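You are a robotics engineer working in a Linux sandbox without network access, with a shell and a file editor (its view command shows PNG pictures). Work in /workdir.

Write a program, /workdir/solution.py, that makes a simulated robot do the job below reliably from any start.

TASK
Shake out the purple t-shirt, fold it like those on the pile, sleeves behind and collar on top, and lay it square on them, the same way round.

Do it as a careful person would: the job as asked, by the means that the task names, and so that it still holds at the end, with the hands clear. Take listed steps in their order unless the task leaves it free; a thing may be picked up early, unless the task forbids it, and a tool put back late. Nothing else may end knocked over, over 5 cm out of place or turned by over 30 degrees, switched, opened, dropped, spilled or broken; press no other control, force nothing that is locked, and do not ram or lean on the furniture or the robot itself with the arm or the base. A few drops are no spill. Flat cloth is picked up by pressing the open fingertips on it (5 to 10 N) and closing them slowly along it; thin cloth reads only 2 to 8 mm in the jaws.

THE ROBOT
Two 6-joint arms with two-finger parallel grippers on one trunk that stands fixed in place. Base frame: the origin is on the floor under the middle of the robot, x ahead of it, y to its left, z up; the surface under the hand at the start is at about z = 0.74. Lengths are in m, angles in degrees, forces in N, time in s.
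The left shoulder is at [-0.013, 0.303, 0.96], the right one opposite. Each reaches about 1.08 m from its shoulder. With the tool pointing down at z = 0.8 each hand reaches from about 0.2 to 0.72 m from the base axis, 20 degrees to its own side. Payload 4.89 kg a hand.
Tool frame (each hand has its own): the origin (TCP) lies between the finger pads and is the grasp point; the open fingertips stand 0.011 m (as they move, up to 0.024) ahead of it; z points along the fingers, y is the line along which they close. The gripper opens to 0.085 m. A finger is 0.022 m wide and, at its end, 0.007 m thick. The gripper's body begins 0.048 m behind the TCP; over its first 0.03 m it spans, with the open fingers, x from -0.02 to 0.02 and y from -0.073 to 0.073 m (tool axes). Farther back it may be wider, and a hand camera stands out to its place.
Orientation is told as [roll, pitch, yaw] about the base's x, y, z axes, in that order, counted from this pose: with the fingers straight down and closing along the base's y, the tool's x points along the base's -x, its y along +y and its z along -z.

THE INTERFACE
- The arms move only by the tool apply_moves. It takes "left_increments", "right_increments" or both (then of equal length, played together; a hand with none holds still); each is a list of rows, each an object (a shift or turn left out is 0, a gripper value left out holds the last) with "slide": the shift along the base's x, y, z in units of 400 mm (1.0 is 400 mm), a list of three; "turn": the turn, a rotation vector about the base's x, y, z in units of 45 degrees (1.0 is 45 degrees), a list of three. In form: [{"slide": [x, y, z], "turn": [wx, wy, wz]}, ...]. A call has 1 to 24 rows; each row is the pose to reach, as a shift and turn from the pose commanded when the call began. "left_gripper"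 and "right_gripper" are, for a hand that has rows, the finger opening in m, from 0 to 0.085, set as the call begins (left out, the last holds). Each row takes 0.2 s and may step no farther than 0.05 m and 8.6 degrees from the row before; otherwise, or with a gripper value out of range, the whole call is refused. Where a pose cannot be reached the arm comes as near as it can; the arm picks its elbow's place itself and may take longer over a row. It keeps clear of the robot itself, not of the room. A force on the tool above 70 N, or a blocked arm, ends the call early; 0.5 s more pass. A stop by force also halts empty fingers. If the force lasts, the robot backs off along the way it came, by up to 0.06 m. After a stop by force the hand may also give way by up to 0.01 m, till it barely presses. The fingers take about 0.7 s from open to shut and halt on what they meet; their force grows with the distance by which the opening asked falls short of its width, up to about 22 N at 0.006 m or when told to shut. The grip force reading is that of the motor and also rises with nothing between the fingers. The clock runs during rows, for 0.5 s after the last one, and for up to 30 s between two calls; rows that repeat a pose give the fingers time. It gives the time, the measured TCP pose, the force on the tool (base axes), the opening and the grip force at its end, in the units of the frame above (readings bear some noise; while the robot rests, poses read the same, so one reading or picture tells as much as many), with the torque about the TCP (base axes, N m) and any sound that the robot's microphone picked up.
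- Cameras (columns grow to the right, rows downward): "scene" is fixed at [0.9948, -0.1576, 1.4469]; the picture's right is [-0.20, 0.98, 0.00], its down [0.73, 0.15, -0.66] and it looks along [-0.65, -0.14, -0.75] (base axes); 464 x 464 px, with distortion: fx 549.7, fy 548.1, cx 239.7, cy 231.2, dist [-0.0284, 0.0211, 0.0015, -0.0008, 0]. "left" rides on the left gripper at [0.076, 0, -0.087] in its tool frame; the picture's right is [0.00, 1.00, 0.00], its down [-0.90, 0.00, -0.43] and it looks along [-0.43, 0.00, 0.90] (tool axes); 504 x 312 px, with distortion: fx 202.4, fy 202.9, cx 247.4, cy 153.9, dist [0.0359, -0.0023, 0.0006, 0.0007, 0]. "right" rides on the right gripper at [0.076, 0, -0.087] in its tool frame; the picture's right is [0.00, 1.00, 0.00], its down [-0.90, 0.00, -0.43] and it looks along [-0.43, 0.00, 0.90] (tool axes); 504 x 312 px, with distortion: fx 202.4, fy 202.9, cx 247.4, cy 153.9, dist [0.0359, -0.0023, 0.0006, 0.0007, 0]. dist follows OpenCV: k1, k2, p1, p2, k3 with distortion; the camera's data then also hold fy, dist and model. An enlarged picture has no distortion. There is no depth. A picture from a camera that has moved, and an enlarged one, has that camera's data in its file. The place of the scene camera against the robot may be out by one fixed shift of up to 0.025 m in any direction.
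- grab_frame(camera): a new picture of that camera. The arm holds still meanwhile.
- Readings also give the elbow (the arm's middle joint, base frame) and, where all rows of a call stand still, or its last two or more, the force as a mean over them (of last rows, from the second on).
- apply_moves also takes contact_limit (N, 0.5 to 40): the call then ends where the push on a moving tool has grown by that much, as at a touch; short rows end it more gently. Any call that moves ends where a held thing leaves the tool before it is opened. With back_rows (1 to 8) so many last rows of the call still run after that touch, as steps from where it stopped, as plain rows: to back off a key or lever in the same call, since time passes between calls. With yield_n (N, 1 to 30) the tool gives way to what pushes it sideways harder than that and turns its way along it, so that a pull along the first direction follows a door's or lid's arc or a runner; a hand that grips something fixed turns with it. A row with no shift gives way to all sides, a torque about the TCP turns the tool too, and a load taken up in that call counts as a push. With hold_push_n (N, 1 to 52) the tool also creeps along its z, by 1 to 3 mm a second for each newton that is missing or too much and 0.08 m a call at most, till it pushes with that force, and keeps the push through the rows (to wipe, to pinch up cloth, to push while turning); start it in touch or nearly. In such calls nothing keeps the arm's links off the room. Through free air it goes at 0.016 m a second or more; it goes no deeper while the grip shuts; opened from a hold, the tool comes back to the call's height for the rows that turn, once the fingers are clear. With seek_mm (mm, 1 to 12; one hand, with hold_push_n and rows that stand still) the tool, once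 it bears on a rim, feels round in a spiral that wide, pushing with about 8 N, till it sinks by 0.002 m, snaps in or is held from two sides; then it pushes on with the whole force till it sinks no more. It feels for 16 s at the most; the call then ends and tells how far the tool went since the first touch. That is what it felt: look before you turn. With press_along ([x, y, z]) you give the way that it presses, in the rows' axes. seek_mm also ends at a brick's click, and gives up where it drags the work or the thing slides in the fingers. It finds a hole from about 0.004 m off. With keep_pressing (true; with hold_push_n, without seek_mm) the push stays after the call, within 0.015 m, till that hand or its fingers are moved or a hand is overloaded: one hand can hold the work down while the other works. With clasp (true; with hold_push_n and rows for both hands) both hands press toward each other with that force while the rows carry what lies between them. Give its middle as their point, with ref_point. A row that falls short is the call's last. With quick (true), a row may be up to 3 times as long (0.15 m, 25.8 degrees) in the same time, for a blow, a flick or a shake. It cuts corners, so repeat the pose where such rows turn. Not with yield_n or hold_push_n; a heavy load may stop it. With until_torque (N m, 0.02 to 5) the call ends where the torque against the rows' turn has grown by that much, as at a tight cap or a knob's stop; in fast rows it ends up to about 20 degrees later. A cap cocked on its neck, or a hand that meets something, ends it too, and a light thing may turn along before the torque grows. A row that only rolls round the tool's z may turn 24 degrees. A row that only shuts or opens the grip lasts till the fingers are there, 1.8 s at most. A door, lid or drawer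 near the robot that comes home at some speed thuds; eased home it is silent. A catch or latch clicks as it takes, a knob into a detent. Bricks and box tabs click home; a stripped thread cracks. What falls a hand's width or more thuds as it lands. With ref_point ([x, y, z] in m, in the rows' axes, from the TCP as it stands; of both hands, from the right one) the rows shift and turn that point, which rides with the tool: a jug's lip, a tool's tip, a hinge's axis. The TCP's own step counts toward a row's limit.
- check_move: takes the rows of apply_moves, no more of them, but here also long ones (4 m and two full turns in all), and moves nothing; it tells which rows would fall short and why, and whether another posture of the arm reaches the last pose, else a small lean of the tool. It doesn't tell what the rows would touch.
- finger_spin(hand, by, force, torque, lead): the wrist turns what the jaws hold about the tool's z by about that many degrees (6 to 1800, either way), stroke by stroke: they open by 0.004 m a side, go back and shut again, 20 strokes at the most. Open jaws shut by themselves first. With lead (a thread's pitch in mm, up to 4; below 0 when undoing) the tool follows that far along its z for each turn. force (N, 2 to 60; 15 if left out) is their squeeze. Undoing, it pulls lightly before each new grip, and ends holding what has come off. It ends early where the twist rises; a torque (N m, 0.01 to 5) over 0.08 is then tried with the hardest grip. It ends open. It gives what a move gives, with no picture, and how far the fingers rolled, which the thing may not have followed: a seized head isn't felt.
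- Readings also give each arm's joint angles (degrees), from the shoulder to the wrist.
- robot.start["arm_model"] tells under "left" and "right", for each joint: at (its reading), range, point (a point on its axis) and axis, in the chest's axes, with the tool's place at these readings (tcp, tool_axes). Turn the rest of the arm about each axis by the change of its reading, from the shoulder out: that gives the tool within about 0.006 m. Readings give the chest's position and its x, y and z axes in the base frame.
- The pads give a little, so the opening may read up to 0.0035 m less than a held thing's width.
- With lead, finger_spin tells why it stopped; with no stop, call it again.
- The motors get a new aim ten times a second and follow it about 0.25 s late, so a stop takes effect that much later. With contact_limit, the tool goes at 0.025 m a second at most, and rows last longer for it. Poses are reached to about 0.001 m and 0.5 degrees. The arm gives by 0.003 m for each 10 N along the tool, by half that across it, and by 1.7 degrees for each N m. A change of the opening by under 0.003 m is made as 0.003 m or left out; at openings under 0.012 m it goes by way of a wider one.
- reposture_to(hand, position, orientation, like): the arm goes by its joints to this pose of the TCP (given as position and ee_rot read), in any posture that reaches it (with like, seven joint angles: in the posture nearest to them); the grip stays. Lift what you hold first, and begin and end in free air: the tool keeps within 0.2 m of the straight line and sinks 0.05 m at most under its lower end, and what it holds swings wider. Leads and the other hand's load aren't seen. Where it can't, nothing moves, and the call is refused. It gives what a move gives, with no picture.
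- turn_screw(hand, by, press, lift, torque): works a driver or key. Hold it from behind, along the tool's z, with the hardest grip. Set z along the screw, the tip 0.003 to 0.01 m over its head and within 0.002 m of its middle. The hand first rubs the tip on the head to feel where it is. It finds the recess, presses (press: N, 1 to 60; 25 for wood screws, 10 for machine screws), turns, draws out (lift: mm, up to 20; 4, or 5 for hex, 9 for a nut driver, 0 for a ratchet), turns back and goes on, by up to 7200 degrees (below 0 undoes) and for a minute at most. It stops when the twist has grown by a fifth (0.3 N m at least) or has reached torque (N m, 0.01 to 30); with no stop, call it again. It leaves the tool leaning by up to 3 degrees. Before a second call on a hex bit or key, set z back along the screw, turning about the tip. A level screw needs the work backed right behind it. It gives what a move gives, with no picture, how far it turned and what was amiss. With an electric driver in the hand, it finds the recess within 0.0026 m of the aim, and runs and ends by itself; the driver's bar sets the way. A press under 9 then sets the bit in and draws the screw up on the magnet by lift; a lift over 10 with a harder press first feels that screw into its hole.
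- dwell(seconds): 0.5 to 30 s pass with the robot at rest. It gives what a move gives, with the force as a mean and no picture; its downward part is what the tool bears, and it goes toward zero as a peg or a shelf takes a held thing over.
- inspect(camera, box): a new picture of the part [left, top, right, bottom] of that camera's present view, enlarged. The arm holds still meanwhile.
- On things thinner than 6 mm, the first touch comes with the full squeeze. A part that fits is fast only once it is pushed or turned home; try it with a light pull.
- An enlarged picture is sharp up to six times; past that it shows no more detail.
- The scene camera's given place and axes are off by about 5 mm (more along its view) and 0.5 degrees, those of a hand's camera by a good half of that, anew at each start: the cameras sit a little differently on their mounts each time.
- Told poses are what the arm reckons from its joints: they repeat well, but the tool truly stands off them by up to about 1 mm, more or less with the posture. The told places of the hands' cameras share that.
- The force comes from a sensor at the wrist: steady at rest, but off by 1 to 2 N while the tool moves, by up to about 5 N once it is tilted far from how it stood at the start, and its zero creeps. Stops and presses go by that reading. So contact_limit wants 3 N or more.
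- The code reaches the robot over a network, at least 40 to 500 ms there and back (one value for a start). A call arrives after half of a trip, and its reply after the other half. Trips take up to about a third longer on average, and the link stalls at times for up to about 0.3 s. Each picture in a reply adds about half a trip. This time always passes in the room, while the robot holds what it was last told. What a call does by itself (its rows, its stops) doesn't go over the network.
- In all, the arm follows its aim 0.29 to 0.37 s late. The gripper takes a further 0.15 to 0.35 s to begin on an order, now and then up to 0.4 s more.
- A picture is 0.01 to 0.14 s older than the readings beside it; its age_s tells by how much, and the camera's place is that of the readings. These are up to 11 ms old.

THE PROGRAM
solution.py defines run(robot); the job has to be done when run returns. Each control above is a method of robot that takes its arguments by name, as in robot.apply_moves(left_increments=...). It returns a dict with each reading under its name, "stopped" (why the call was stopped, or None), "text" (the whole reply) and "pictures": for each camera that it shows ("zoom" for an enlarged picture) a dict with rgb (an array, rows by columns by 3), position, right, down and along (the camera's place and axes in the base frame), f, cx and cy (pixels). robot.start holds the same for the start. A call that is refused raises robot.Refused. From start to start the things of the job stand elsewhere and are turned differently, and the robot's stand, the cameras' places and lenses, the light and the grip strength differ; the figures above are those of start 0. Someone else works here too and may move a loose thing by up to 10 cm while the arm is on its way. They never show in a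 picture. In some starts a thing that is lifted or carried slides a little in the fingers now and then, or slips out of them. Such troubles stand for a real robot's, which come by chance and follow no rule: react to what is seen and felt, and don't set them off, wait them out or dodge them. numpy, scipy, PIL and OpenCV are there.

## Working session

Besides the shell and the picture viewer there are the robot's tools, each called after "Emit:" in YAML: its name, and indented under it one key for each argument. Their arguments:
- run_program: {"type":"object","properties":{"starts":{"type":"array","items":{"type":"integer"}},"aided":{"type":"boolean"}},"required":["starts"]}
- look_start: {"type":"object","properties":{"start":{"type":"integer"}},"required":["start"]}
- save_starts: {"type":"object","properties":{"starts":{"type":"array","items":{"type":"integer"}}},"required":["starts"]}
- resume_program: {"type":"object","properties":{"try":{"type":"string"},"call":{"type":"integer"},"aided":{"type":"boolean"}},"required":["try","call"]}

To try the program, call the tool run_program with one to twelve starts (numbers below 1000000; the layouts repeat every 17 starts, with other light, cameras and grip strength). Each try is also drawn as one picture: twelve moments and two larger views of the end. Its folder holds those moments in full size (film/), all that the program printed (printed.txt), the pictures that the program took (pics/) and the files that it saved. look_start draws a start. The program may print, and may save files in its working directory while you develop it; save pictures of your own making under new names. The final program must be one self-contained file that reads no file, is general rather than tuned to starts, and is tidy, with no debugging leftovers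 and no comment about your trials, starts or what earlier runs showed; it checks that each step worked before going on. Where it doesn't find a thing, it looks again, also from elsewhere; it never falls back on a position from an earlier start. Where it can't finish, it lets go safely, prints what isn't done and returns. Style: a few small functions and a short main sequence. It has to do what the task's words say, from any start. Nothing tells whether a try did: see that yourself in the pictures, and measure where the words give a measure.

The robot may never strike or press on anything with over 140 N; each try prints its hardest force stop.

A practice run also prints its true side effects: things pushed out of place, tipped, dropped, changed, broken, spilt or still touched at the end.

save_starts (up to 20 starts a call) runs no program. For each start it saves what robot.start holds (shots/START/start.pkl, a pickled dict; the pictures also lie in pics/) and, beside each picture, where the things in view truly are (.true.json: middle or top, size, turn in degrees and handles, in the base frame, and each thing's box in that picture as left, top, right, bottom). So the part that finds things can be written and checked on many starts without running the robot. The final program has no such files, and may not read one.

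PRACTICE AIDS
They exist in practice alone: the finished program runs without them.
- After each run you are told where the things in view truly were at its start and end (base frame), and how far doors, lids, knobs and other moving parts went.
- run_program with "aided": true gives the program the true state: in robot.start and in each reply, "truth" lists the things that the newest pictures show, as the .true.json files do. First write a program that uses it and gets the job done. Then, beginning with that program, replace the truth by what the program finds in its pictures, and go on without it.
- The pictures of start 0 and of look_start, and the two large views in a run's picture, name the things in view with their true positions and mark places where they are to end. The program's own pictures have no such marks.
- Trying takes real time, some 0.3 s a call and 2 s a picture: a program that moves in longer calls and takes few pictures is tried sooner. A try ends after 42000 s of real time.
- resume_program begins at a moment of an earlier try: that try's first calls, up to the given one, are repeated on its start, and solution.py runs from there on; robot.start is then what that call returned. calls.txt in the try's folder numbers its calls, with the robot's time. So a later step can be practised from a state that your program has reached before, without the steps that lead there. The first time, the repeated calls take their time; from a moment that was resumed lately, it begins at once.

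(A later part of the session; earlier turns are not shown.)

View /workdir/v/a.png

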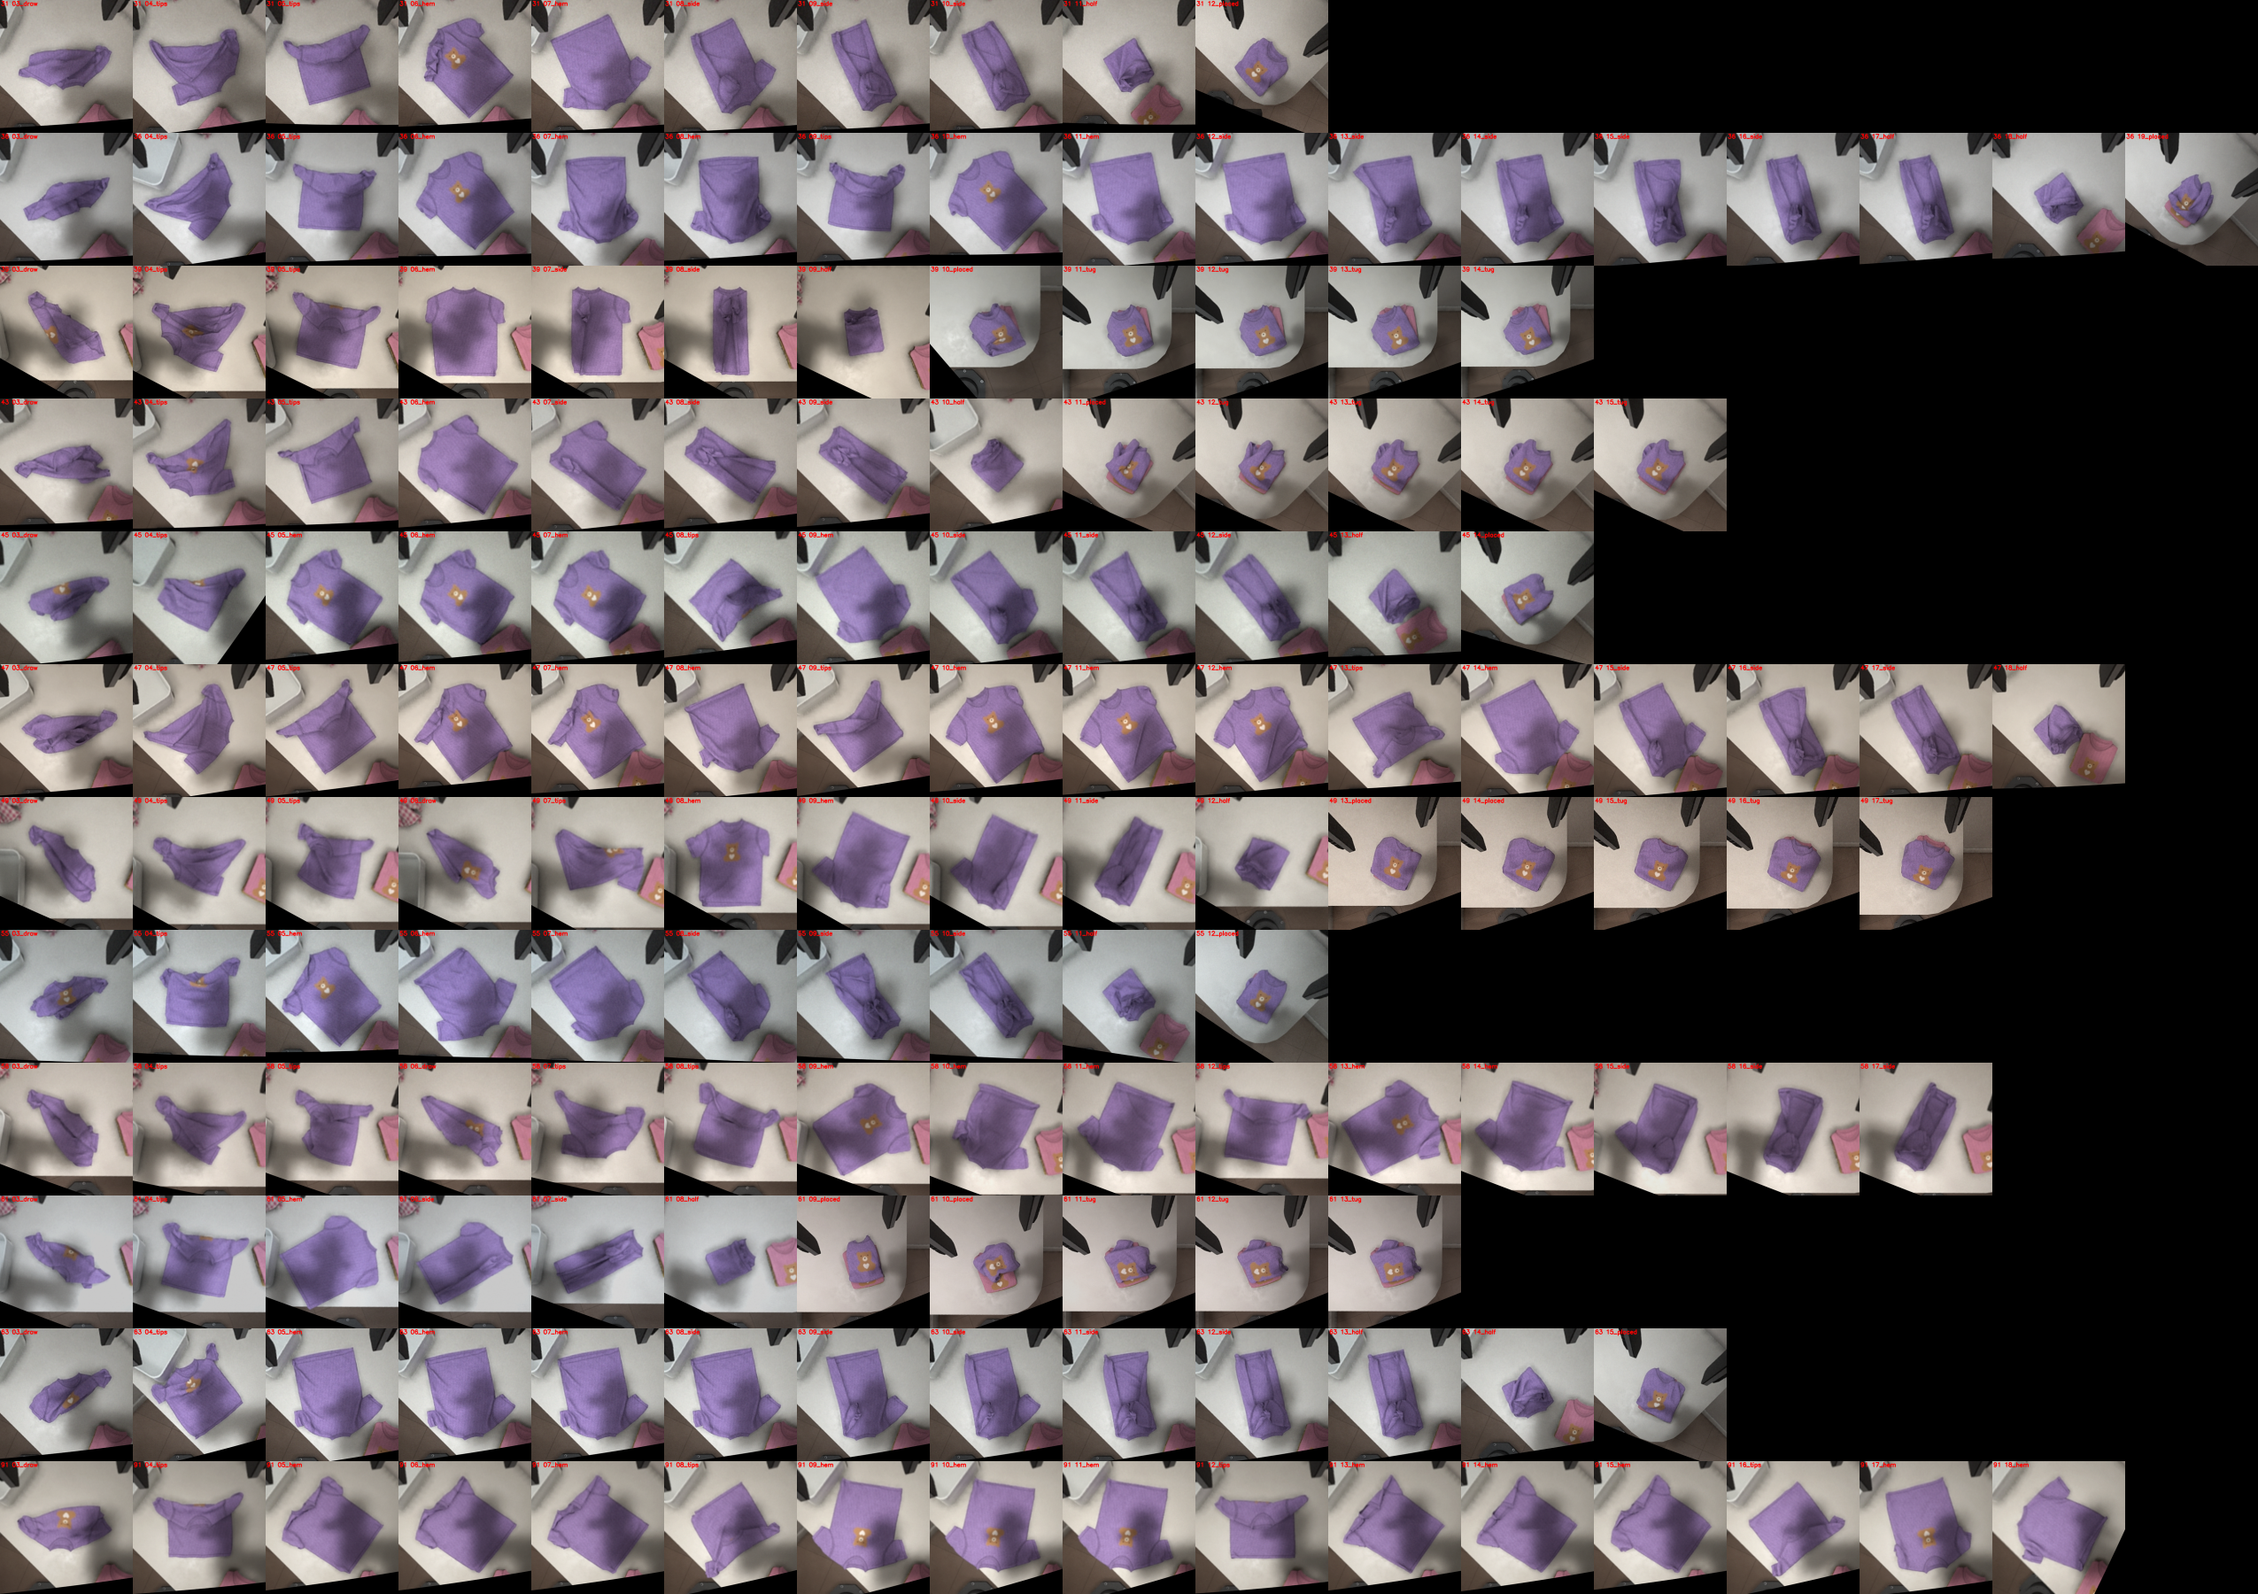

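```bash
cd /workdir; for s in 45 47 91 63 36; do echo == $s; sed "s/{'centre.*//" runs/025_start$s/log.txt | grep -v "SHORT\|see pink\|route\|peek\|release\|rect\|pile" | sed -n '/lay_by_hem/,/fold_in_half/p' | cut -c1-190 | head -75; done
```

```text
== 45
  88.2 lay_by_hem call 38
  88.2   plan [[0.773, -0.146], [0.629, -0.37]] (467, [([0.592, -0.508], 54)]) cpu 2.0
  88.2       left closing -120 from [0.773, -0.146, 0.0, -6.468, 3.796, -30.407] to [0.482, -0.429, 0.012, -2.672, 10.264, 56.799] leans [8, 8, 15, 22, 24, 38, 22, 8, 8, 8, 11]
  88.2       right closing 60 from [0.629, -0.37, 0.0, 0.0, 0.0, -30.407] to [0.702, -0.587, 0.012, 0.0, 0.0, 56.799] leans [0, 0, 11, 21, 42, 53, 38, 17, 7, 0, 0]
 104.3   pinch True ('left', 0.0024, [-0.006, -0.013, 0.006], [1.6, 2.6, 7.7]) ('right', 0.0024, [0.007, 0.012, 0.003], [-1.2, -1.8, 7.7])
 127.1   see purple 5 call 51 [0.699, -0.357] area 0.1295 emblem 31 whole True 
 127.1   hem ([0.581, -0.533], 56) 0.0061
 127.1 lay_by_hem call 51
 127.1   plan [[0.485, -0.445], [0.692, -0.588]] (405, [([0.88, -0.22], 214)]) cpu 2.1
 127.1       left closing 56 from [0.485, -0.445, 0.042, -12.508, 8.279, -33.502] to [0.798, -0.1, 0.012, -24.927, -10.483, -54.584] leans [15, 17, 24, 31, 31, 40, 24, 8, 8, 11, 27]
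 127.1       right closing 56 from [0.692, -0.588, 0.0, 0.0, 0.0, -33.502] to [0.962, -0.34, 0.012, 0.0, 0.0, -54.584] leans [0, 0, 8, 15, 15, 8, 8, 0, 0, 0, 0]
 146.2   pinch False ('left', 0.0, [0.008, 0.011, -0.003], [0.5, 0.0, 5.1]) ('right', 0.0028, [0.008, 0.011, 0.003], [-0.5, -2.2, 8.4])
 157.6   see purple 6 call 64 [0.701, -0.359] area 0.1287 emblem 31 whole True 
 157.6   hem ([0.589, -0.533], 59) 0.0055
 157.6 lay_by_hem call 64
 157.6   plan [[0.485, -0.443], [0.703, -0.582]] (400, [([0.896, -0.268], 204)]) cpu 1.4
 157.6       left closing 59 from [0.485, -0.443, 0.042, -12.885, 7.68, -30.799] to [0.836, -0.136, 0.012, -24.405, -11.646, -63.826] leans [15, 17, 21, 27, 24, 34, 21, 11, 8, 11, 27]
 157.6       right closing 59 from [0.703, -0.582, 0.0, 0.0, 0.0, -30.799] to [0.956, -0.4, 0.012, 0.0, 0.0, -63.826] leans [0, 0, 0, 0, 0, 0, 0, 0, 0, 0, 0]
 172.7    STOP 71 stopped in row 4 (left hand): the held thing left the tool; the commanded pose is now the measured one
 176.2   pinch False ('left', 0.0, [0.004, 0.007, -0.001], [-1.3, 1.7, 4.0]) ('right', 0.0041, [0.006, 0.008, 0.003], [0.2, 0.8, 2.1])
 186.7   see purple 7 call 76 [0.705, -0.357] area 0.1253 emblem 30 whole True 
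 186.7   hem ([0.59, -0.522], 56) 0.0078
 186.7 lay_by_tips call 76
 186.7   plan [[0.596, -0.204], [0.921, -0.374]] (158, [([0.592, -0.412], 34)]) cpu 1.1
 186.7       left closing -32 from [0.596, -0.204, 0.0, 0.0, 0.0, -121.619] to [0.501, -0.278, 0.012, 0.0, 0.0, -149.73] leans [0, 0, 8, 15, 24, 34, 24, 8, 0, 0, 0]
 186.7       right closing 158 from [0.921, -0.374, 0.0, 0.0, 0.0, 67.646] to [0.683, -0.546, 0.012, 0.0, 0.0, 39.535] leans [0, 0, 11, 21, 27, 38, 24, 8, 0, 0, 0]
 200.6   pinch True ('left', 0.0043, [0.017, -0.01, 0.005], [-1.4, 1.0, 6.5]) ('right', 0.0043, [-0.017, 0.007, 0.003], [1.8, -0.6, 7.6])
 220.2   see purple 8 call 88 [0.679, -0.315] area 0.0846 emblem 2 whole True 
 220.2   hem ([0.77, -0.211], 225) 0.004
 220.2 lay_by_hem call 88
 220.2   plan [[0.851, -0.319], [0.659, -0.131]] (352, [([0.88, -0.22], 214)]) cpu 1.7
 220.2       right closing 135 from [0.851, -0.319, 0.0, 0.0, 0.0, 45.299] to [0.956, -0.331, 0.012, 0.0, 0.0, 34.006] leans [0, 0, 0, 0, 0, 0, 0, 0, 0, 0, 0]
 220.2       left closing -45 from [0.659, -0.131, 0.0, 0.0, 0.0, -134.701] to [0.804, -0.109, 0.012, -5.331, 5.276, -145.994] leans [0, 0, 7, 22, 31, 40, 27, 11, 7, 7, 7]
 236.6   pinch True ('right', 0.0032, [-0.009, 0.01, 0.003], [-0.5, -1.3, 8.4]) ('left', 0.0032, [0.01, -0.01, 0.003], [-0.8, 1.0, 6.3])
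 258.7   see purple 9 call 101 [0.718, -0.333] area 0.1324 emblem 0 whole True 
 258.7   hem ([0.894, -0.216], 213) 0.0053
 258.7   flat ([0.897, -0.22], 214) [0.406, 0.432]
 258.7 fold_sides call 101
 258.7   flap -1 hem [0.127, 0.005] 0.067
 258.7   flap -1 sleeve [0.198, 0.3] 0.123
 258.7   plan [[0.822, -0.117], [0.538, -0.222]] (79, []) cpu 0.8
 258.7       left closing -56 from [0.822, -0.117, 0.0, -12.454, -8.361, 33.875] to [0.853, -0.177, 0.018, -27.041, -0.087, 33.875] leans [15, 17, 17, 17, 17, 21, 27]
 258.7       right closing -56 from [0.538, -0.222, 0.0, 0.0, 0.0, 33.875] to [0.643, -0.379, 0.028, 12.541, -18.681, 33.875] leans [0, 8, 8, 15, 22, 22, 22]
 273.2   pinch True ('left', 0.0032, [0.0, -0.006, 0.007], [0.5, 2.4, 6.1]) ('right', 0.0041, [0.009, -0.012, 0.004], [-2.0, 1.0, 7.8])
 282.6   see purple 10 call 110 [0.739, -0.359] area 0.1054 emblem 0 whole True 
 282.6   frame [0.894, -0.217] 214.8
 282.6   flap 1 hem [0.122, 0.016] 0.055
 282.6   flap 1 sleeve [0.176, 0.289] 0.102
 282.6   plan [[0.95, -0.327], [0.758, -0.527]] None cpu 0.5
 282.6   flap 1 sleeve [0.176, 0.289] 0.102
 282.6   plan [[0.758, -0.527]] (5, []) cpu 0.1
 282.6       right closing 125 from [0.758, -0.527, 0.0, 0.0, 0.0, 34.805] to [0.674, -0.406, 0.038, -12.843, 18.475, 34.805] leans [0, 8, 8, 15, 22, 22, 22]
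 295.6   pinch True ('right', 0.0041, [-0.007, 0.012, 0.005], [0.9, -1.7, 6.7])
 303.8   see purple 11 call 119 [0.729, -0.332] area 0.0799 emblem 0 whole True 
 303.8   frame [0.894, -0.218] 215.5
 303.8   flap 1 hem [0.11, 0.023] 0.03
 303.8   plan [[0.938, -0.321]] (2, []) cpu 0.4
 303.8       right closing 125 from [0.938, -0.321, 0.0, 0.0, 0.0, 35.482] to [0.919, -0.274, 0.018, -4.353, 6.107, 35.482] leans [0, 0, 0, 7, 7, 7, 7]
 313.7   pinch True ('right', 0.0043, [-0.008, 0.012, 0.002], [1.1, -1.1, 6.3])
 321.4   see purple 12 call 128 [0.727, -0.331] area 0.0782 emblem 0 whole True 
 321.4   frame [0.897, -0.218] 215.0
 321.4 fold_in_half call 128
== 47
 129.2 lay_by_hem call 50
 129.2   plan [[0.529, -0.302], [0.695, -0.538]] (521, [([0.512, -0.476], 34)]) cpu 2.4
 129.2       left closing -54 from [0.529, -0.302, 0.0, 0.0, 0.0, -143.914] to [0.436, -0.364, 0.012, 0.0, 0.0, -144.903] leans [0, 8, 15, 31, 40, 50, 38, 17, 8, 0, 0]
 129.2       right closing 126 from [0.695, -0.538, 0.0, 0.0, 0.0, 36.086] to [0.588, -0.588, 0.012, 8.835, -12.122, 35.097] leans [0, 0, 8, 17, 37, 48, 34, 17, 8, 7, 15]
 141.1   pinch True ('left', 0.0024, [0.009, -0.011, 0.003], [-2.1, 1.5, 7.6]) ('right', 0.004, [-0.007, 0.01, 0.002], [1.2, -2.0, 6.1])
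 160.7   see purple 6 call 63 [0.662, -0.374] area 0.1249 emblem 34 whole True 
 160.7   hem ([0.501, -0.488], 36) 0.0031
 160.7 lay_by_hem call 63
 160.7   plan [[0.432, -0.365], [0.584, -0.589]] (397, [([0.864, -0.268], 204)]) cpu 1.1
 160.7       left closing 36 from [0.432, -0.365, 0.0, -4.431, 6.051, -53.79] to [0.805, -0.136, 0.012, -24.206, -17.722, -63.835] leans [8, 8, 15, 22, 22, 31, 17, 8, 8, 15, 30]
 160.7       right closing 36 from [0.584, -0.589, 0.042, 0.0, 0.0, -53.79] to [0.923, -0.4, 0.012, 0.0, 0.0, -63.835] leans [0, 0, 0, 0, 0, 0, 0, 0, 0, 0, 0]
 177.1   pinch False ('left', 0.0032, [0.011, 0.008, 0.004], [-2.3, -1.3, 7.7]) ('right', 0.0, [0.011, 0.007, -0.04], [-1.7, -1.1, 7.7])
 183.6   see purple 7 call 73 [0.661, -0.373] area 0.124 emblem 33 whole True 
 183.6   hem ([0.503, -0.486], 36) 0.0033
 183.6 lay_by_hem call 73
 183.6   plan [[0.442, -0.355], [0.588, -0.591]] (413, [([0.864, -0.268], 204)]) cpu 0.9
 183.6       left closing 36 from [0.442, -0.355, 0.0, 0.0, 0.0, -53.689] to [0.805, -0.136, 0.012, -24.175, -17.765, -61.301] leans [0, 8, 15, 23, 23, 31, 17, 8, 8, 15, 30]
 183.6       right closing 36 from [0.588, -0.591, 0.0, 13.324, -18.131, -53.689] to [0.923, -0.4, 0.012, 0.0, 0.0, -61.301] leans [22, 8, 0, 0, 0, 0, 0, 0, 0, 0, 0]
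 195.6   pinch True ('left', 0.0036, [0.011, 0.008, 0.003], [-2.0, -0.9, 7.1]) ('right', 0.0028, [0.012, 0.008, 0.006], [-1.2, -1.4, 6.7])
 214.0   see purple 8 call 86 [0.704, -0.342] area 0.1202 emblem 0 whole True 
 214.0   hem ([0.878, -0.259], 203) 0.0035
 214.0   flat None [0.405, 0.405]
 214.0 lay_by_tips call 86
 214.0   plan [[0.682, -0.565], [0.545, -0.215]] (72, [([0.832, -0.236], 214)]) cpu 1.2
 214.0       right closing 106 from [0.682, -0.565, 0.0, 0.0, 0.0, 15.808] to [0.925, -0.373, 0.012, 0.0, 0.0, 30.241] leans [0, 0, 0, 0, 0, 0, 0, 0, 0, 0, 0]
 214.0       left closing -33 from [0.545, -0.215, 0.0, 0.0, 0.0, -123.401] to [0.739, -0.099, 0.012, 0.0, 0.0, -108.968] leans [0, 0, 0, 8, 11, 21, 11, 0, 0, 0, 0]
 225.3   pinch True ('right', 0.0036, [-0.004, 0.018, 0.003], [0.2, -1.9, 5.7]) ('left', 0.0032, [0.017, -0.011, 0.004], [-2.6, 1.4, 7.0])
 241.6   see purple 9 call 98 [0.694, -0.315] area 0.0873 emblem 0 whole True 
 241.6   hem ([0.579, -0.394], 37) 0.0014
 241.6 lay_by_hem call 98
 241.6   plan [[0.509, -0.262], [0.677, -0.494]] (522, [([0.512, -0.476], 34)]) cpu 1.8
 241.6       left closing -53 from [0.509, -0.262, 0.0, 0.0, 0.0, -143.304] to [0.436, -0.364, 0.012, 0.0, 0.0, -145.052] leans [0, 8, 15, 31, 40, 50, 38, 17, 8, 0, 0]
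 241.6       right closing 127 from [0.677, -0.494, 0.0, 0.0, 0.0, 36.696] to [0.588, -0.588, 0.012, 8.964, -12.027, 34.948] leans [0, 0, 8, 17, 38, 47, 34, 17, 8, 8, 15]
 257.7   pinch True ('left', 0.0024, [0.009, -0.011, 0.003], [-1.0, 2.3, 6.3]) ('right', 0.0036, [-0.008, 0.01, 0.004], [1.4, -1.4, 5.6])
 278.7   see purple 10 call 111 [0.673, -0.363] area 0.1346 emblem 38 whole True 
 278.7   hem ([0.51, -0.487], 39) 0.0034
 278.7 lay_by_hem call 111
 278.7   plan [[0.431, -0.364], [0.573, -0.581]] (398, [([0.864, -0.268], 204)]) cpu 1.0
 278.7       left closing 39 from [0.431, -0.364, 0.0, 0.0, 0.0, -50.57] to [0.805, -0.136, 0.012, -23.172, -19.054, -59.796] leans [0, 0, 11, 21, 24, 31, 17, 8, 8, 15, 30]
 278.7       right closing 39 from [0.573, -0.581, 0.042, 0.0, 0.0, -50.57] to [0.923, -0.4, 0.012, 0.0, 0.0, -59.796] leans [0, 8, 0, 0, 0, 0, 0, 0, 0, 0, 0]
 293.5    STOP 118 stopped in row 4 (right hand): the held thing left the tool; the commanded pose is now the measured one
 300.1   pinch False ('left', 0.0036, [0.01, 0.009, 0.003], [-1.2, -0.4, 2.5]) ('right', 0.0, [0.011, 0.008, -0.005], [-0.7, -0.3, 3.2])
 310.3   see purple 11 call 123 [0.673, -0.36] area 0.1294 emblem 37 whole True 
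 310.3   hem ([0.519, -0.482], 42) 0.0037
 310.3 lay_by_hem call 123
 310.3   plan [[0.435, -0.36], [0.582, -0.573]] (400, [([0.864, -0.268], 204)]) cpu 1.7
 310.3       left closing 42 from [0.435, -0.36, 0.0, 0.0, 0.0, -48.395] to [0.805, -0.136, 0.012, -27.412, -14.311, -58.983] leans [0, 0, 11, 21, 24, 31, 17, 8, 8, 15, 31]
 310.3       right closing 42 from [0.582, -0.573, 0.042, 0.0, 0.0, -48.395] to [0.923, -0.4, 0.012, 0.0, 0.0, -58.983] leans [0, 8, 0, 0, 0, 0, 0, 0, 0, 0, 0]
 331.1   pinch False ('left', 0.0052, [0.009, 0.008, 0.003], [-2.6, -0.6, 7.4]) ('right', 0.0, [0.01, 0.008, -0.006], [-3.0, -3.0, 7.4])
 342.3   see purple 12 call 135 [0.676, -0.356] area 0.1259 emblem 37 whole True 
 342.3   hem ([0.528, -0.477], 43) 0.0047
 342.3 lay_by_tips call 135
 342.3   plan [[0.635, -0.134], [0.873, -0.445]] (203, [([0.608, -0.46], 34)]) cpu 1.8
 342.3       left closing -64 from [0.635, -0.134, 0.0, 0.0, 0.0, 26.14] to [0.511, -0.316, 0.012, 0.0, 0.0, 23.06] leans [0, 0, 11, 21, 32, 38, 27, 11, 0, 0, 0]
 342.3       right closing 144 from [0.873, -0.445, 0.0, 0.0, 0.0, 54.425] to [0.705, -0.604, 0.012, 0.0, 0.0, 51.345] leans [0, 0, 11, 21, 32, 40, 27, 11, 0, 0, 0]
 354.2   pinch True ('left', 0.0028, [0.01, -0.018, 0.003], [-1.3, 2.2, 8.6]) ('right', 0.004, [-0.016, 0.012, 0.002], [1.7, -1.2, 6.5])
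 371.3   see purple 13 call 147 [0.722, -0.398] area 0.0929 emblem 0 whole True 
 371.3   hem ([0.855, -0.326], 206) 0.0043
 371.3 lay_by_hem call 147
 371.3   plan [[0.893, -0.469], [0.774, -0.207]] (435, [([0.864, -0.268], 204)]) cpu 0.9
 371.3       right closing 116 from [0.893, -0.469, 0.0, 0.0, 0.0, 25.921] to [0.919, -0.391, 0.012, 0.0, 0.0, 25.694] leans [0, 0, 0, 0, 0, 0, 0, 0, 0, 0, 0]
 371.3       left closing -64 from [0.774, -0.207, 0.0, -26.982, -13.114, -154.079] to [0.809, -0.145, 0.012, -16.769, 0.189, -154.306] leans [30, 21, 21, 24, 22, 37, 22, 7, 7, 11, 17]
 385.7   pinch True ('right', 0.0032, [-0.005, 0.011, 0.002], [0.9, -2.0, 6.7]) ('left', 0.0024, [0.003, -0.008, 0.006], [-0.9, 1.2, 7.5])
 404.4   see purple 14 call 161 [0.691, -0.361] area 0.1355 emblem 0 whole True 
 404.4   hem ([0.877, -0.259], 206) 0.0043
 404.4   flat ([0.881, -0.266], 206) [0.435, 0.431]
 404.4 fold_sides call 161
 404.4   flap -1 hem [0.138, 0.009] 0.065
 404.4   flap -1 sleeve [0.192, 0.282] 0.117
 404.4   plan [[0.812, -0.146], [0.542, -0.219]] (97, []) cpu 0.8
 404.4       left closing -64 from [0.812, -0.146, 0.0, -20.163, -9.986, 26.348] to [0.843, -0.218, 0.018, -23.428, 13.505, 26.348] leans [22, 17, 17, 21, 21, 24, 27]
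 404.4       right closing -64 from [0.542, -0.219, 0.0, -6.721, -3.329, 26.348] to [0.621, -0.378, 0.028, 9.986, -20.163, 26.348] leans [8, 7, 7, 15, 22, 22, 22]
 424.2   pinch True ('left', 0.0028, [0.007, -0.013, 0.006], [-1.8, 1.7, 6.8]) ('right', 0.0032, [0.006, -0.013, 0.005], [-0.6, 1.5, 6.7])
 433.8   see purple 15 call 172 [0.706, -0.387] area 0.1091 emblem 0 whole True 
 433.8   frame [0.881, -0.262] 206.5
== 91
  81.5 lay_by_hem call 37
  81.5   plan [[0.584, -0.218], [0.59, -0.496]] (421, [([0.608, -0.492], 55)]) cpu 1.6
  81.5       left closing -89 from [0.584, -0.218, 0.0, 0.0, 0.0, 1.385] to [0.498, -0.414, 0.012, -7.679, 7.316, 55.043] leans [0, 0, 8, 17, 24, 38, 21, 11, 8, 8, 11]
  81.5       right closing 91 from [0.59, -0.496, 0.0, 0.0, 0.0, 1.385] to [0.718, -0.57, 0.012, 0.0, 0.0, 55.043] leans [0, 0, 8, 17, 44, 55, 40, 17, 8, 0, 0]
  97.0   pinch True ('left', 0.0036, [0.001, -0.014, 0.004], [-0.3, 1.6, 6.0]) ('right', 0.0031, [0.0, 0.013, 0.003], [0.0, -1.4, 6.6])
 123.4   see purple 5 call 51 [0.71, -0.342] area 0.1261 emblem 0 whole True 
 123.4   hem ([0.597, -0.508], 55) 0.0037
 123.4   flat None [0.387, 0.408]
 123.4 lay_by_hem call 51
 123.4   plan [[0.502, -0.424], [0.722, -0.573]] (471, [([0.608, -0.492], 55)]) cpu 2.3
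 123.4       left closing -35 from [0.502, -0.424, 0.0, 17.285, 24.52, -125.182] to [0.498, -0.414, 0.012, -1.809, 10.451, -126.492] leans [30, 21, 21, 22, 24, 38, 22, 8, 8, 8, 11]
 123.4       right closing 145 from [0.722, -0.573, 0.0, 0.0, 0.0, 54.818] to [0.718, -0.57, 0.012, 0.0, 0.0, 53.508] leans [0, 0, 11, 21, 42, 54, 42, 17, 8, 0, 0]
 137.9   pinch True ('left', 0.0036, [0.012, -0.008, 0.008], [-0.9, 0.2, 6.2]) ('right', 0.0028, [-0.01, 0.007, 0.003], [1.6, -0.7, 7.0])
 160.0   see purple 6 call 63 [0.705, -0.34] area 0.1235 emblem 0 whole True 
 160.0   hem ([0.592, -0.501], 52) 0.0029
 160.0   flat None [0.385, 0.407]
 160.0 lay_by_hem call 63
 160.0   plan [[0.503, -0.409], [0.723, -0.573]] (454, [([0.608, -0.492], 55)]) cpu 1.8
 160.0       left closing -38 from [0.503, -0.409, 0.0, 13.925, 17.674, -128.234] to [0.498, -0.414, 0.012, -1.25, 10.533, -127.049] leans [22, 17, 17, 22, 24, 38, 22, 8, 8, 8, 11]
 160.0       right closing 142 from [0.723, -0.573, 0.0, 0.0, 0.0, 51.766] to [0.718, -0.57, 0.012, 0.0, 0.0, 52.951] leans [0, 0, 11, 21, 42, 54, 44, 17, 8, 0, 0]
 175.8   pinch True ('left', 0.0031, [0.011, -0.008, 0.007], [-1.4, 0.9, 7.6]) ('right', 0.0031, [-0.01, 0.008, 0.003], [1.8, -0.4, 4.9])
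< truncated lines 162-165 >
...ips call 76
 198.0   plan [[0.652, -0.115], [0.942, -0.347]] (120, [([0.576, -0.364], 35)]) cpu 1.3
 198.0       left closing -68 from [0.652, -0.115, 0.0, 0.0, 0.0, 22.384] to [0.482, -0.229, 0.012, 0.0, 0.0, 6.125] leans [0, 0, 0, 11, 17, 27, 11, 0, 0, 0, 0]
 198.0       right closing 176 from [0.942, -0.347, 0.0, 0.0, 0.0, 86.115] to [0.67, -0.499, 0.012, 0.0, 0.0, 69.856] leans [0, 0, 8, 22, 24, 34, 24, 8, 0, 0, 0]
 209.0   pinch True ('left', 0.0039, [0.008, -0.018, 0.005], [-0.5, 2.1, 7.9]) ('right', 0.0048, [-0.019, 0.001, 0.005], [2.0, 0.3, 7.2])
 226.9   see purple 8 call 88 [0.692, -0.287] area 0.1014 emblem 0 whole True 
 226.9   hem ([0.83, -0.206], 214) 0.0025
 226.9 lay_by_hem call 88
 226.9   plan [[0.893, -0.342], [0.73, -0.112]] (284, [([0.864, -0.284], 175)]) cpu 1.3
 226.9       right closing 124 from [0.893, -0.342, 0.0, 0.0, 0.0, 34.009] to [0.852, -0.418, 0.012, 0.0, 0.0, -6.737] leans [0, 0, 0, 0, 0, 0, 0, 0, 0, 0, 0]
 226.9       left closing -56 from [0.73, -0.112, 0.0, 0.0, 0.0, 34.009] to [0.876, -0.15, 0.012, -33.258, -4.345, -6.737] leans [0, 0, 0, 0, 0, 8, 0, 0, 0, 11, 34]
 237.3   pinch True ('right', 0.0039, [-0.007, 0.012, 0.003], [1.1, -2.5, 7.5]) ('left', 0.0045, [0.009, -0.011, 0.004], [-0.7, 1.6, 6.7])
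 257.1   see purple 9 call 100 [0.679, -0.246] area 0.139 emblem 37 whole True 
 257.1   hem ([0.89, -0.282], 171) 0.004
 257.1 lay_by_hem call 100
 257.1   plan [[0.86, -0.417], [0.906, -0.156]] None cpu 0.8
 258.9   see purple 10 call 102 [0.679, -0.246] area 0.1395 emblem 39 whole True 
 258.9   hem ([0.89, -0.283], 171) 0.0039
 258.9 lay_by_hem call 102
 258.9   plan [[0.86, -0.417], [0.904, -0.156]] None cpu 0.3
 260.8   see purple 11 call 104 [0.679, -0.246] area 0.1397 emblem 39 whole True 
 260.8   hem ([0.891, -0.283], 171) 0.0039
 260.8 lay_by_tips call 104
 260.8   plan [[0.536, -0.444], [0.626, -0.014]] (26, [([0.848, -0.348], 185)]) cpu 0.5
 260.8       right closing 59 from [0.536, -0.444, 0.0, 0.0, 0.0, -31.165] to [0.864, -0.545, 0.012, 0.0, 0.0, -14.861] leans [0, 0, 0, 0, 0, 0, 0, 0, 0, 0, 0]
 260.8       left closing -89 from [0.626, -0.014, 0.0, 0.0, 0.0, 1.435] to [0.832, -0.151, 0.012, -14.995, -0.376, 17.74] leans [0, 0, 0, 0, 0, 7, 0, 0, 0, 7, 15]
 276.3   pinch True ('right', 0.0039, [0.011, 0.016, 0.003], [-0.9, -1.1, 4.9]) ('left', 0.0031, [0.002, -0.019, 0.003], [-0.2, 2.2, 7.8])
 292.8   see purple 12 call 116 [0.708, -0.35] area 0.0949 emblem 0 whole True 
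 292.8   hem ([0.559, -0.353], 0) 0.0018
 292.8 lay_by_hem call 116
 292.8   plan [[0.576, -0.21], [0.578, -0.5]] (421, [([0.608, -0.492], 55)]) cpu 1.4
 292.8       left closing -90 from [0.576, -0.21, 0.0, 0.0, 0.0, -0.197] to [0.498, -0.414, 0.012, -7.474, 7.526, 54.096] leans [0, 0, 7, 17, 24, 37, 21, 11, 7, 7, 11]
 292.8       right closing 90 from [0.578, -0.5, 0.0, 0.0, 0.0, -0.197] to [0.718, -0.57, 0.012, 0.0, 0.0, 54.096] leans [0, 0, 7, 17, 44, 55, 40, 17, 7, 0, 0]
 308.0   pinch True ('left', 0.0031, [0.0, -0.014, 0.003], [-0.2, 1.8, 6.3]) ('right', 0.0031, [0.001, 0.014, 0.003], [-1.3, -2.2, 6.9])
 332.4   see purple 13 call 130 [0.706, -0.347] area 0.1182 emblem 0 whole True 
 332.4   hem ([0.599, -0.508], 55) 0.0054
 332.4   flat None [0.404, 0.382]
 332.4 lay_by_hem call 130
 332.4   plan [[0.502, -0.426], [0.718, -0.573]] (471, [([0.608, -0.492], 55)]) cpu 1.9
 332.4       left closing -35 from [0.502, -0.426, 0.0, 17.19, 24.587, -124.959] to [0.498, -0.414, 0.012, -1.849, 10.444, -126.082] leans [30, 21, 21, 22, 24, 38, 22, 7, 7, 7, 11]
 332.4       right closing 145 from [0.718, -0.573, 0.0, 0.0, 0.0, 55.041] to [0.718, -0.57, 0.012, 0.0, 0.0, 53.918] leans [0, 0, 11, 21, 42, 54, 44, 17, 8, 0, 0]
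 344.9   pinch True ('left', 0.0036, [0.012, -0.008, 0.008], [-1.1, 0.7, 7.6]) ('right', 0.0031, [-0.01, 0.008, 0.003], [1.1, -0.7, 6.7])
 364.0   see purple 14 call 143 [0.71, -0.347] area 0.1193 emblem 0 whole True 
 364.0   hem ([0.6, -0.505], 54) 0.0042
 364.0   flat None [0.398, 0.374]
 364.0 lay_by_hem call 143
 364.0   plan [[0.508, -0.415], [0.726, -0.571]] (455, [([0.608, -0.492], 55)]) cpu 1.5
 364.0       left closing -36 from [0.508, -0.415, 0.0, 13.382, 18.088, -126.495] to [0.498, -0.414, 0.012, -1.569, 10.49, -126.215] leans [22, 17, 17, 22, 24, 38, 22, 8, 8, 8, 11]
 364.0       right closing 144 from [0.726, -0.571, 0.0, 0.0, 0.0, 53.505] to [0.718, -0.57, 0.012, 0.0, 0.0, 53.785] leans [0, 0, 11, 21, 42, 54, 44, 17, 8, 0, 0]
 380.0   pinch True ('left', 0.0036, [0.008, -0.003, 0.007], [-1.1, -1.5, 8.2]) ('right', 0.0031, [-0.01, 0.008, 0.003], [1.4, -0.7, 7.0])
 399.7   see purple 15 call 156 [0.704, -0.341] area 0.1268 emblem 0 whole True 
== 63
  92.5 lay_by_hem call 38
  92.5   plan [[0.542, -0.219], [0.699, -0.425]] (342, [([0.896, -0.268], 195)]) cpu 1.5
  92.5       left closing 38 from [0.542, -0.219, 0.0, 0.0, 0.0, -52.452] to [0.859, -0.128, 0.012, -28.356, -12.337, -75.074] leans [0, 0, 0, 8, 15, 22, 8, 0, 8, 15, 31]
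  92.5       right closing 38 from [0.699, -0.425, 0.0, 0.0, 0.0, -52.452] to [0.933, -0.408, 0.012, 0.0, 0.0, -75.074] leans [0, 0, 0, 0, 0, 0, 0, 0, 0, 0, 0]
 106.0   pinch True ('left', 0.0036, [0.011, 0.007, 0.004], [-1.9, -1.5, 7.5]) ('right', 0.0032, [0.011, 0.008, 0.003], [-1.4, -1.1, 6.5])
 126.5   see purple 5 call 51 [0.728, -0.316] area 0.1343 emblem 0 whole True 
 126.5   hem ([0.935, -0.268], 190) 0.0041
 126.5   flat None [0.436, 0.431]
 126.5 lay_by_hem call 51
 126.5   plan [[0.94, -0.409], [0.89, -0.134]] None cpu 0.8
 128.7   see purple 6 call 53 [0.728, -0.316] area 0.135 emblem 0 whole True 
 128.7   hem ([0.936, -0.27], 190) 0.0041
 128.7   flat None [0.436, 0.433]
 128.7 lay_by_hem call 53
 128.7   plan [[0.942, -0.409], [0.89, -0.134]] None cpu 0.3
 131.1   see purple 7 call 55 [0.728, -0.316] area 0.1347 emblem 0 whole True 
 131.1   hem ([0.937, -0.272], 190) 0.0042
 131.1   flat ([0.937, -0.273], 191) [0.436, 0.434]
 131.1 fold_sides call 55
 131.1   flap -1 hem [0.145, 0.018] 0.069
 131.1   flap -1 sleeve [0.188, 0.298] 0.112
 131.1   plan [[0.892, -0.134], [0.609, -0.145]] (183, []) cpu 0.4
 131.1       right closing -59 from [0.892, -0.134, 0.042, -25.723, -15.437, 30.97] to [0.914, -0.217, 0.018, 3.859, -6.431, 30.97] leans [30, 17, 11, 8, 8, 8, 8]
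 131.1       left closing -79 from [0.609, -0.145, 0.0, -22.089, -4.281, 10.97] to [0.641, -0.311, 0.028, -4.281, 22.089, 10.97] leans [22, 8, 8, 17, 17, 22, 22]
 146.0   pinch False ('right', 0.0299, [-0.0, -0.0, -0.023], [0.2, 0.1, 0.5]) ('left', 0.0304, [-0.001, -0.0, 0.008], [-1.1, 0.7, 6.5])
 154.8   see purple 8 call 65 [0.728, -0.316] area 0.1341 emblem 0 whole True 
 154.8   frame [0.938, -0.274] 190.9
 154.8   flap -1 sleeve [0.188, 0.299] 0.11
 154.8   plan [[0.608, -0.147]] (4, []) cpu 1.1
 154.8       right closing -79 from [0.608, -0.147, 0.0, 0.0, 0.0, 10.942] to [0.639, -0.306, 0.028, 4.271, -22.091, 10.942] leans [0, 7, 7, 15, 22, 22, 22]
 164.7   pinch True ('right', 0.0041, [0.004, -0.02, 0.003], [-0.3, 1.9, 7.9])
 173.3   see purple 9 call 74 [0.732, -0.345] area 0.1102 emblem 0 whole True 
 173.3   frame [0.936, -0.274] 191.5
 173.3   flap -1 hem [0.101, 0.008] 0.022
 173.3   plan [[0.908, -0.176]] (18, []) cpu 0.5
 173.3       right closing -79 from [0.908, -0.176, 0.0, -22.051, -4.472, 11.465] to [0.912, -0.217, 0.018, 1.491, -7.35, 11.465] leans [22, 7, 0, 7, 7, 7, 7]
 182.6   pinch True ('right', 0.0044, [0.004, -0.019, 0.008], [-0.5, 1.2, 6.3])
 191.7   see purple 10 call 83 [0.73, -0.345] area 0.1069 emblem 0 whole True 
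 191.7   frame [0.935, -0.262] 193.4
 191.7   flap 1 hem [0.13, 0.019] 0.052
 191.7   flap 1 sleeve [0.216, 0.319] 0.14
 191.7   plan [[0.946, -0.393], [0.674, -0.547]] None cpu 0.4
 191.7   flap 1 sleeve [0.216, 0.319] 0.14
 191.7   plan [[0.674, -0.547]] (5, []) cpu 0.1
 191.7       right closing 103 from [0.674, -0.547, 0.0, 0.0, 0.0, 13.358] to [0.622, -0.327, 0.038, -5.198, 21.891, 13.358] leans [0, 8, 8, 15, 22, 22, 22]
 204.9   pinch True ('right', 0.0027, [-0.002, 0.014, 0.003], [0.1, -2.2, 6.7])
 213.9   see purple 11 call 92 [0.736, -0.314] area 0.0833 emblem 0 whole True 
 213.9   frame [0.935, -0.261] 193.5
 213.9   flap 1 hem [0.132, 0.033] 0.052
 213.9   plan [[0.934, -0.397]] (2, []) cpu 0.5
 213.9       right closing 103 from [0.934, -0.397, 0.0, 0.0, 0.0, 13.453] to [0.937, -0.322, 0.018, -1.745, 7.294, 13.453] leans [0, 0, 0, 8, 8, 8, 8]
 227.3   pinch True ('right', 0.0041, [-0.002, 0.014, 0.003], [0.1, -2.4, 6.7])
 235.5   see purple 12 call 101 [0.733, -0.308] area 0.0817 emblem 0 whole True 
 235.5   frame [0.937, -0.252] 194.7
 235.5 fold_in_half call 101
== 36
 120.2 lay_by_hem call 50
 120.2   plan [[0.576, -0.242], [0.562, -0.518]] (518, [([0.56, -0.556], 44)]) cpu 2.4
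 120.2       left closing -92 from [0.576, -0.242, 0.0, -7.495, 0.262, -2.001] to [0.466, -0.459, 0.012, -6.972, 15.253, 45.126] leans [7, 7, 15, 31, 40, 50, 38, 17, 11, 11, 17]
 120.2       right closing 88 from [0.562, -0.518, 0.0, 0.0, 0.0, -2.001] to [0.654, -0.653, 0.012, 0.0, 0.0, 45.126] leans [0, 0, 7, 15, 38, 52, 38, 15, 7, 0, 0]
 135.5   pinch True ('left', 0.0022, [-0.001, -0.014, 0.005], [0.3, 0.7, 7.9]) ('right', 0.003, [0.001, 0.014, 0.004], [-0.1, -1.8, 7.8])
 161.5   see purple 6 call 64 [0.703, -0.425] area 0.1302 emblem 36 whole True 
 161.5   hem ([0.55, -0.571], 43) 0.0069
 161.5 lay_by_hem call 64
 161.5   plan [[0.475, -0.473], [0.636, -0.649]] (477, [([0.864, -0.316], 194)]) cpu 1.9
 161.5       left closing 43 from [0.475, -0.473, 0.0, -15.347, 16.454, -46.994] to [0.828, -0.175, 0.012, -37.654, -14.609, -75.223] leans [23, 23, 23, 23, 17, 27, 11, 8, 11, 17, 40]
 161.5       right closing 43 from [0.636, -0.649, 0.0, 0.0, 0.0, -46.994] to [0.9, -0.457, 0.012, 0.0, 0.0, -75.223] leans [0, 0, 0, 0, 0, 0, 0, 0, 0, 0, 0]
 180.3   pinch True ('left', 0.0033, [0.01, 0.009, 0.008], [0.5, -2.6, 6.6]) ('right', 0.0022, [0.009, 0.009, 0.004], [-1.9, -0.5, 7.2])
 199.3   see purple 7 call 79 [0.732, -0.374] area 0.1222 emblem 0 whole True 
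 199.3   hem ([0.937, -0.362], 183) 0.0077
 199.3   flat None [0.396, 0.425]
 199.3 lay_by_hem call 79
 199.3   plan [[0.924, -0.497], [0.909, -0.231]] None cpu 1.1
 201.2   see purple 8 call 81 [0.733, -0.373] area 0.1224 emblem 0 whole True 
 201.2   hem ([0.939, -0.366], 182) 0.0079
 201.2   flat None [0.396, 0.428]
 201.2 lay_by_tips call 81
 201.2   plan [[0.629, -0.553], [0.602, -0.193]] (55, [([0.832, -0.396], 174)]) cpu 1.0
 201.2       right closing 72 from [0.629, -0.553, 0.0, 0.0, 0.0, -17.992] to [0.816, -0.554, 0.012, 0.0, 0.0, -28.166] leans [0, 0, 0, 0, 0, 0, 0, 0, 0, 0, 0]
 201.2       left closing -67 from [0.602, -0.193, 0.0, 0.0, 0.0, 22.846] to [0.848, -0.238, 0.012, -29.471, 11.999, 12.672] leans [0, 0, 0, 0, 0, 8, 0, 0, 8, 17, 32]
 214.4   pinch True ('right', 0.0037, [0.006, 0.018, 0.005], [-0.3, -1.9, 7.6]) ('left', 0.0037, [0.008, -0.019, 0.004], [-0.9, 0.5, 7.5])
 232.5   see purple 9 call 94 [0.688, -0.377] area 0.0894 emblem 0 whole True 
 232.5   hem ([0.542, -0.354], -6) 0.0042
 232.5 lay_by_hem call 94
 232.5   plan [[0.581, -0.218], [0.547, -0.5]] (512, [([0.56, -0.556], 44)]) cpu 1.8
 232.5       left closing -96 from [0.581, -0.218, 0.0, 0.0, 0.0, -6.461] to [0.466, -0.459, 0.012, -14.061, 9.14, 44.683] leans [0, 0, 11, 27, 40, 50, 38, 17, 11, 11, 17]
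 232.5       right closing 84 from [0.547, -0.5, 0.0, 0.0, 0.0, -6.461] to [0.654, -0.653, 0.012, 0.0, 0.0, 44.683] leans [0, 0, 8, 15, 38, 50, 38, 15, 8, 0, 0]
 244.0   pinch True ('left', 0.0041, [-0.001, -0.014, 0.004], [0.3, 0.0, 6.7]) ('right', 0.0033, [0.002, 0.014, 0.004], [-0.4, -1.8, 7.9])
 272.9   see purple 10 call 109 [0.696, -0.419] area 0.1342 emblem 37 whole True 
 272.9   hem ([0.544, -0.567], 45) 0.003
 272.9 lay_by_hem call 109
 272.9   plan [[0.461, -0.457], [0.641, -0.649]] (463, [([0.864, -0.316], 194)]) cpu 2.1
 272.9       left closing 45 from [0.461, -0.457, 0.0, -10.598, 10.615, -45.044] to [0.828, -0.175, 0.012, -37.135, -15.881, -73.921] leans [15, 17, 17, 21, 17, 27, 11, 8, 11, 17, 40]
 272.9       right closing 45 from [0.641, -0.649, 0.0, 0.0, 0.0, -45.044] to [0.9, -0.457, 0.012, 0.0, 0.0, -73.921] leans [0, 0, 0, 0, 0, 0, 0, 0, 0, 0, 0]
 295.5   pinch True ('left', 0.0033, [0.01, 0.009, 0.006], [-0.2, -3.1, 6.6]) ('right', 0.0041, [0.01, 0.009, 0.004], [-1.9, -1.2, 6.7])
 313.6   see purple 11 call 124 [0.697, -0.36] area 0.1309 emblem 0 whole True 
 313.6   hem ([0.901, -0.318], 191) 0.0031
 313.6   flat ([0.901, -0.323], 192) [0.394, 0.428]
 313.6 fold_sides call 124
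 313.6   flap -1 hem [0.147, 0.009] 0.069
 313.6   flap -1 sleeve [0.193, 0.287] 0.116
 313.6   plan [[0.862, -0.18], [0.581, -0.191]] (171, []) cpu 1.2
 313.6       right closing -38 from [0.862, -0.18, 0.042, -23.255, -29.418, 51.674] to [0.879, -0.272, 0.018, 1.233, -10.535, 51.674] leans [38, 15, 8, 8, 11, 11, 11]
 313.6       left closing -78 from [0.581, -0.191, 0.0, -14.69, -3.035, 11.674] to [0.617, -0.367, 0.028, -3.035, 14.69, 11.674] leans [15, 11, 11, 17, 15, 15, 15]
 327.3   pinch False ('right', 0.0296, [0.0, -0.0, -0.017], [-3.3, 0.0, 0.4]) ('left', 0.0296, [0.0, -0.0, 0.007], [-0.3, -1.3, 7.0])
 335.5   see purple 12 call 134 [0.697, -0.359] area 0.1304 emblem 0 whole True 
 335.5   frame [0.901, -0.322] 191.9
 335.5   flap -1 sleeve [0.193, 0.287] 0.115
 335.5   plan [[0.58, -0.193]] (4, []) cpu 1.2
 335.5       right closing -78 from [0.58, -0.193, 0.0, 0.0, 0.0, 11.862] to [0.616, -0.361, 0.028, 4.625, -22.019, 11.862] leans [0, 8, 8, 15, 22, 22, 22]
 345.0   pinch True ('right', 0.0041, [0.004, -0.02, 0.004], [-0.2, 2.3, 8.1])
 352.9   see purple 13 call 143 [0.706, -0.387] area 0.1025 emblem 0 whole True 
 352.9   frame [0.9, -0.321] 191.1
 352.9   flap -1 hem [0.134, 0.041] 0.054
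 352.9   plan [[0.834, -0.198]] (23, []) cpu 0.5
 352.9       right closing -59 from [0.834, -0.198, 0.0, -19.275, -11.607, 31.057] to [0.877, -0.265, 0.018, 3.869, -6.425, 31.057] leans [22, 7, 0, 8, 8, 8, 8]
 360.8   pinch True ('right', 0.0022, [0.01, -0.017, 0.008], [-2.1, 1.5, 6.6])
 368.6   see purple 14 call 152 [0.703, -0.39] area 0.0986 emblem 0 whole True 
 368.6   frame [0.902, -0.316] 192.0
 368.6   flap 1 hem [0.132, 0.021] 0.055
 368.6   flap 1 sleeve [0.168, 0.344] 0.092
 368.6   plan [[0.908, -0.449], [0.6, -0.551]] None cpu 0.3
 368.6   flap 1 sleeve [0.168, 0.344] 0.092
 368.6   plan [[0.6, -0.551]] (5, []) cpu 0.1
 368.6       right closing 102 from [0.6, -0.551, 0.0, 0.0, 0.0, 12.025] to [0.571, -0.417, 0.038, -4.688, 22.006, 12.025] leans [0, 7, 7, 15, 22, 22, 22]
 381.4   pinch True ('right', 0.0044, [-0.002, 0.014, 0.006], [0.8, -1.6, 6.5])
 389.3   see purple 15 call 161 [0.706, -0.372] area 0.0803 emblem 0 whole True 
 389.3   frame [0.898, -0.317] 192.8
 389.3   flap 1 hem [0.134, 0.043] 0.055
 389.3   plan [[0.886, -0.457]] (3, []) cpu 0.4
 389.3       right closing 103 from [0.886, -0.457, 0.0, 0.0, 0.0, 12.781] to [0.9, -0.378, 0.018, -1.659, 7.314, 12.781] leans [0, 0, 0, 8, 8, 8, 8]
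```

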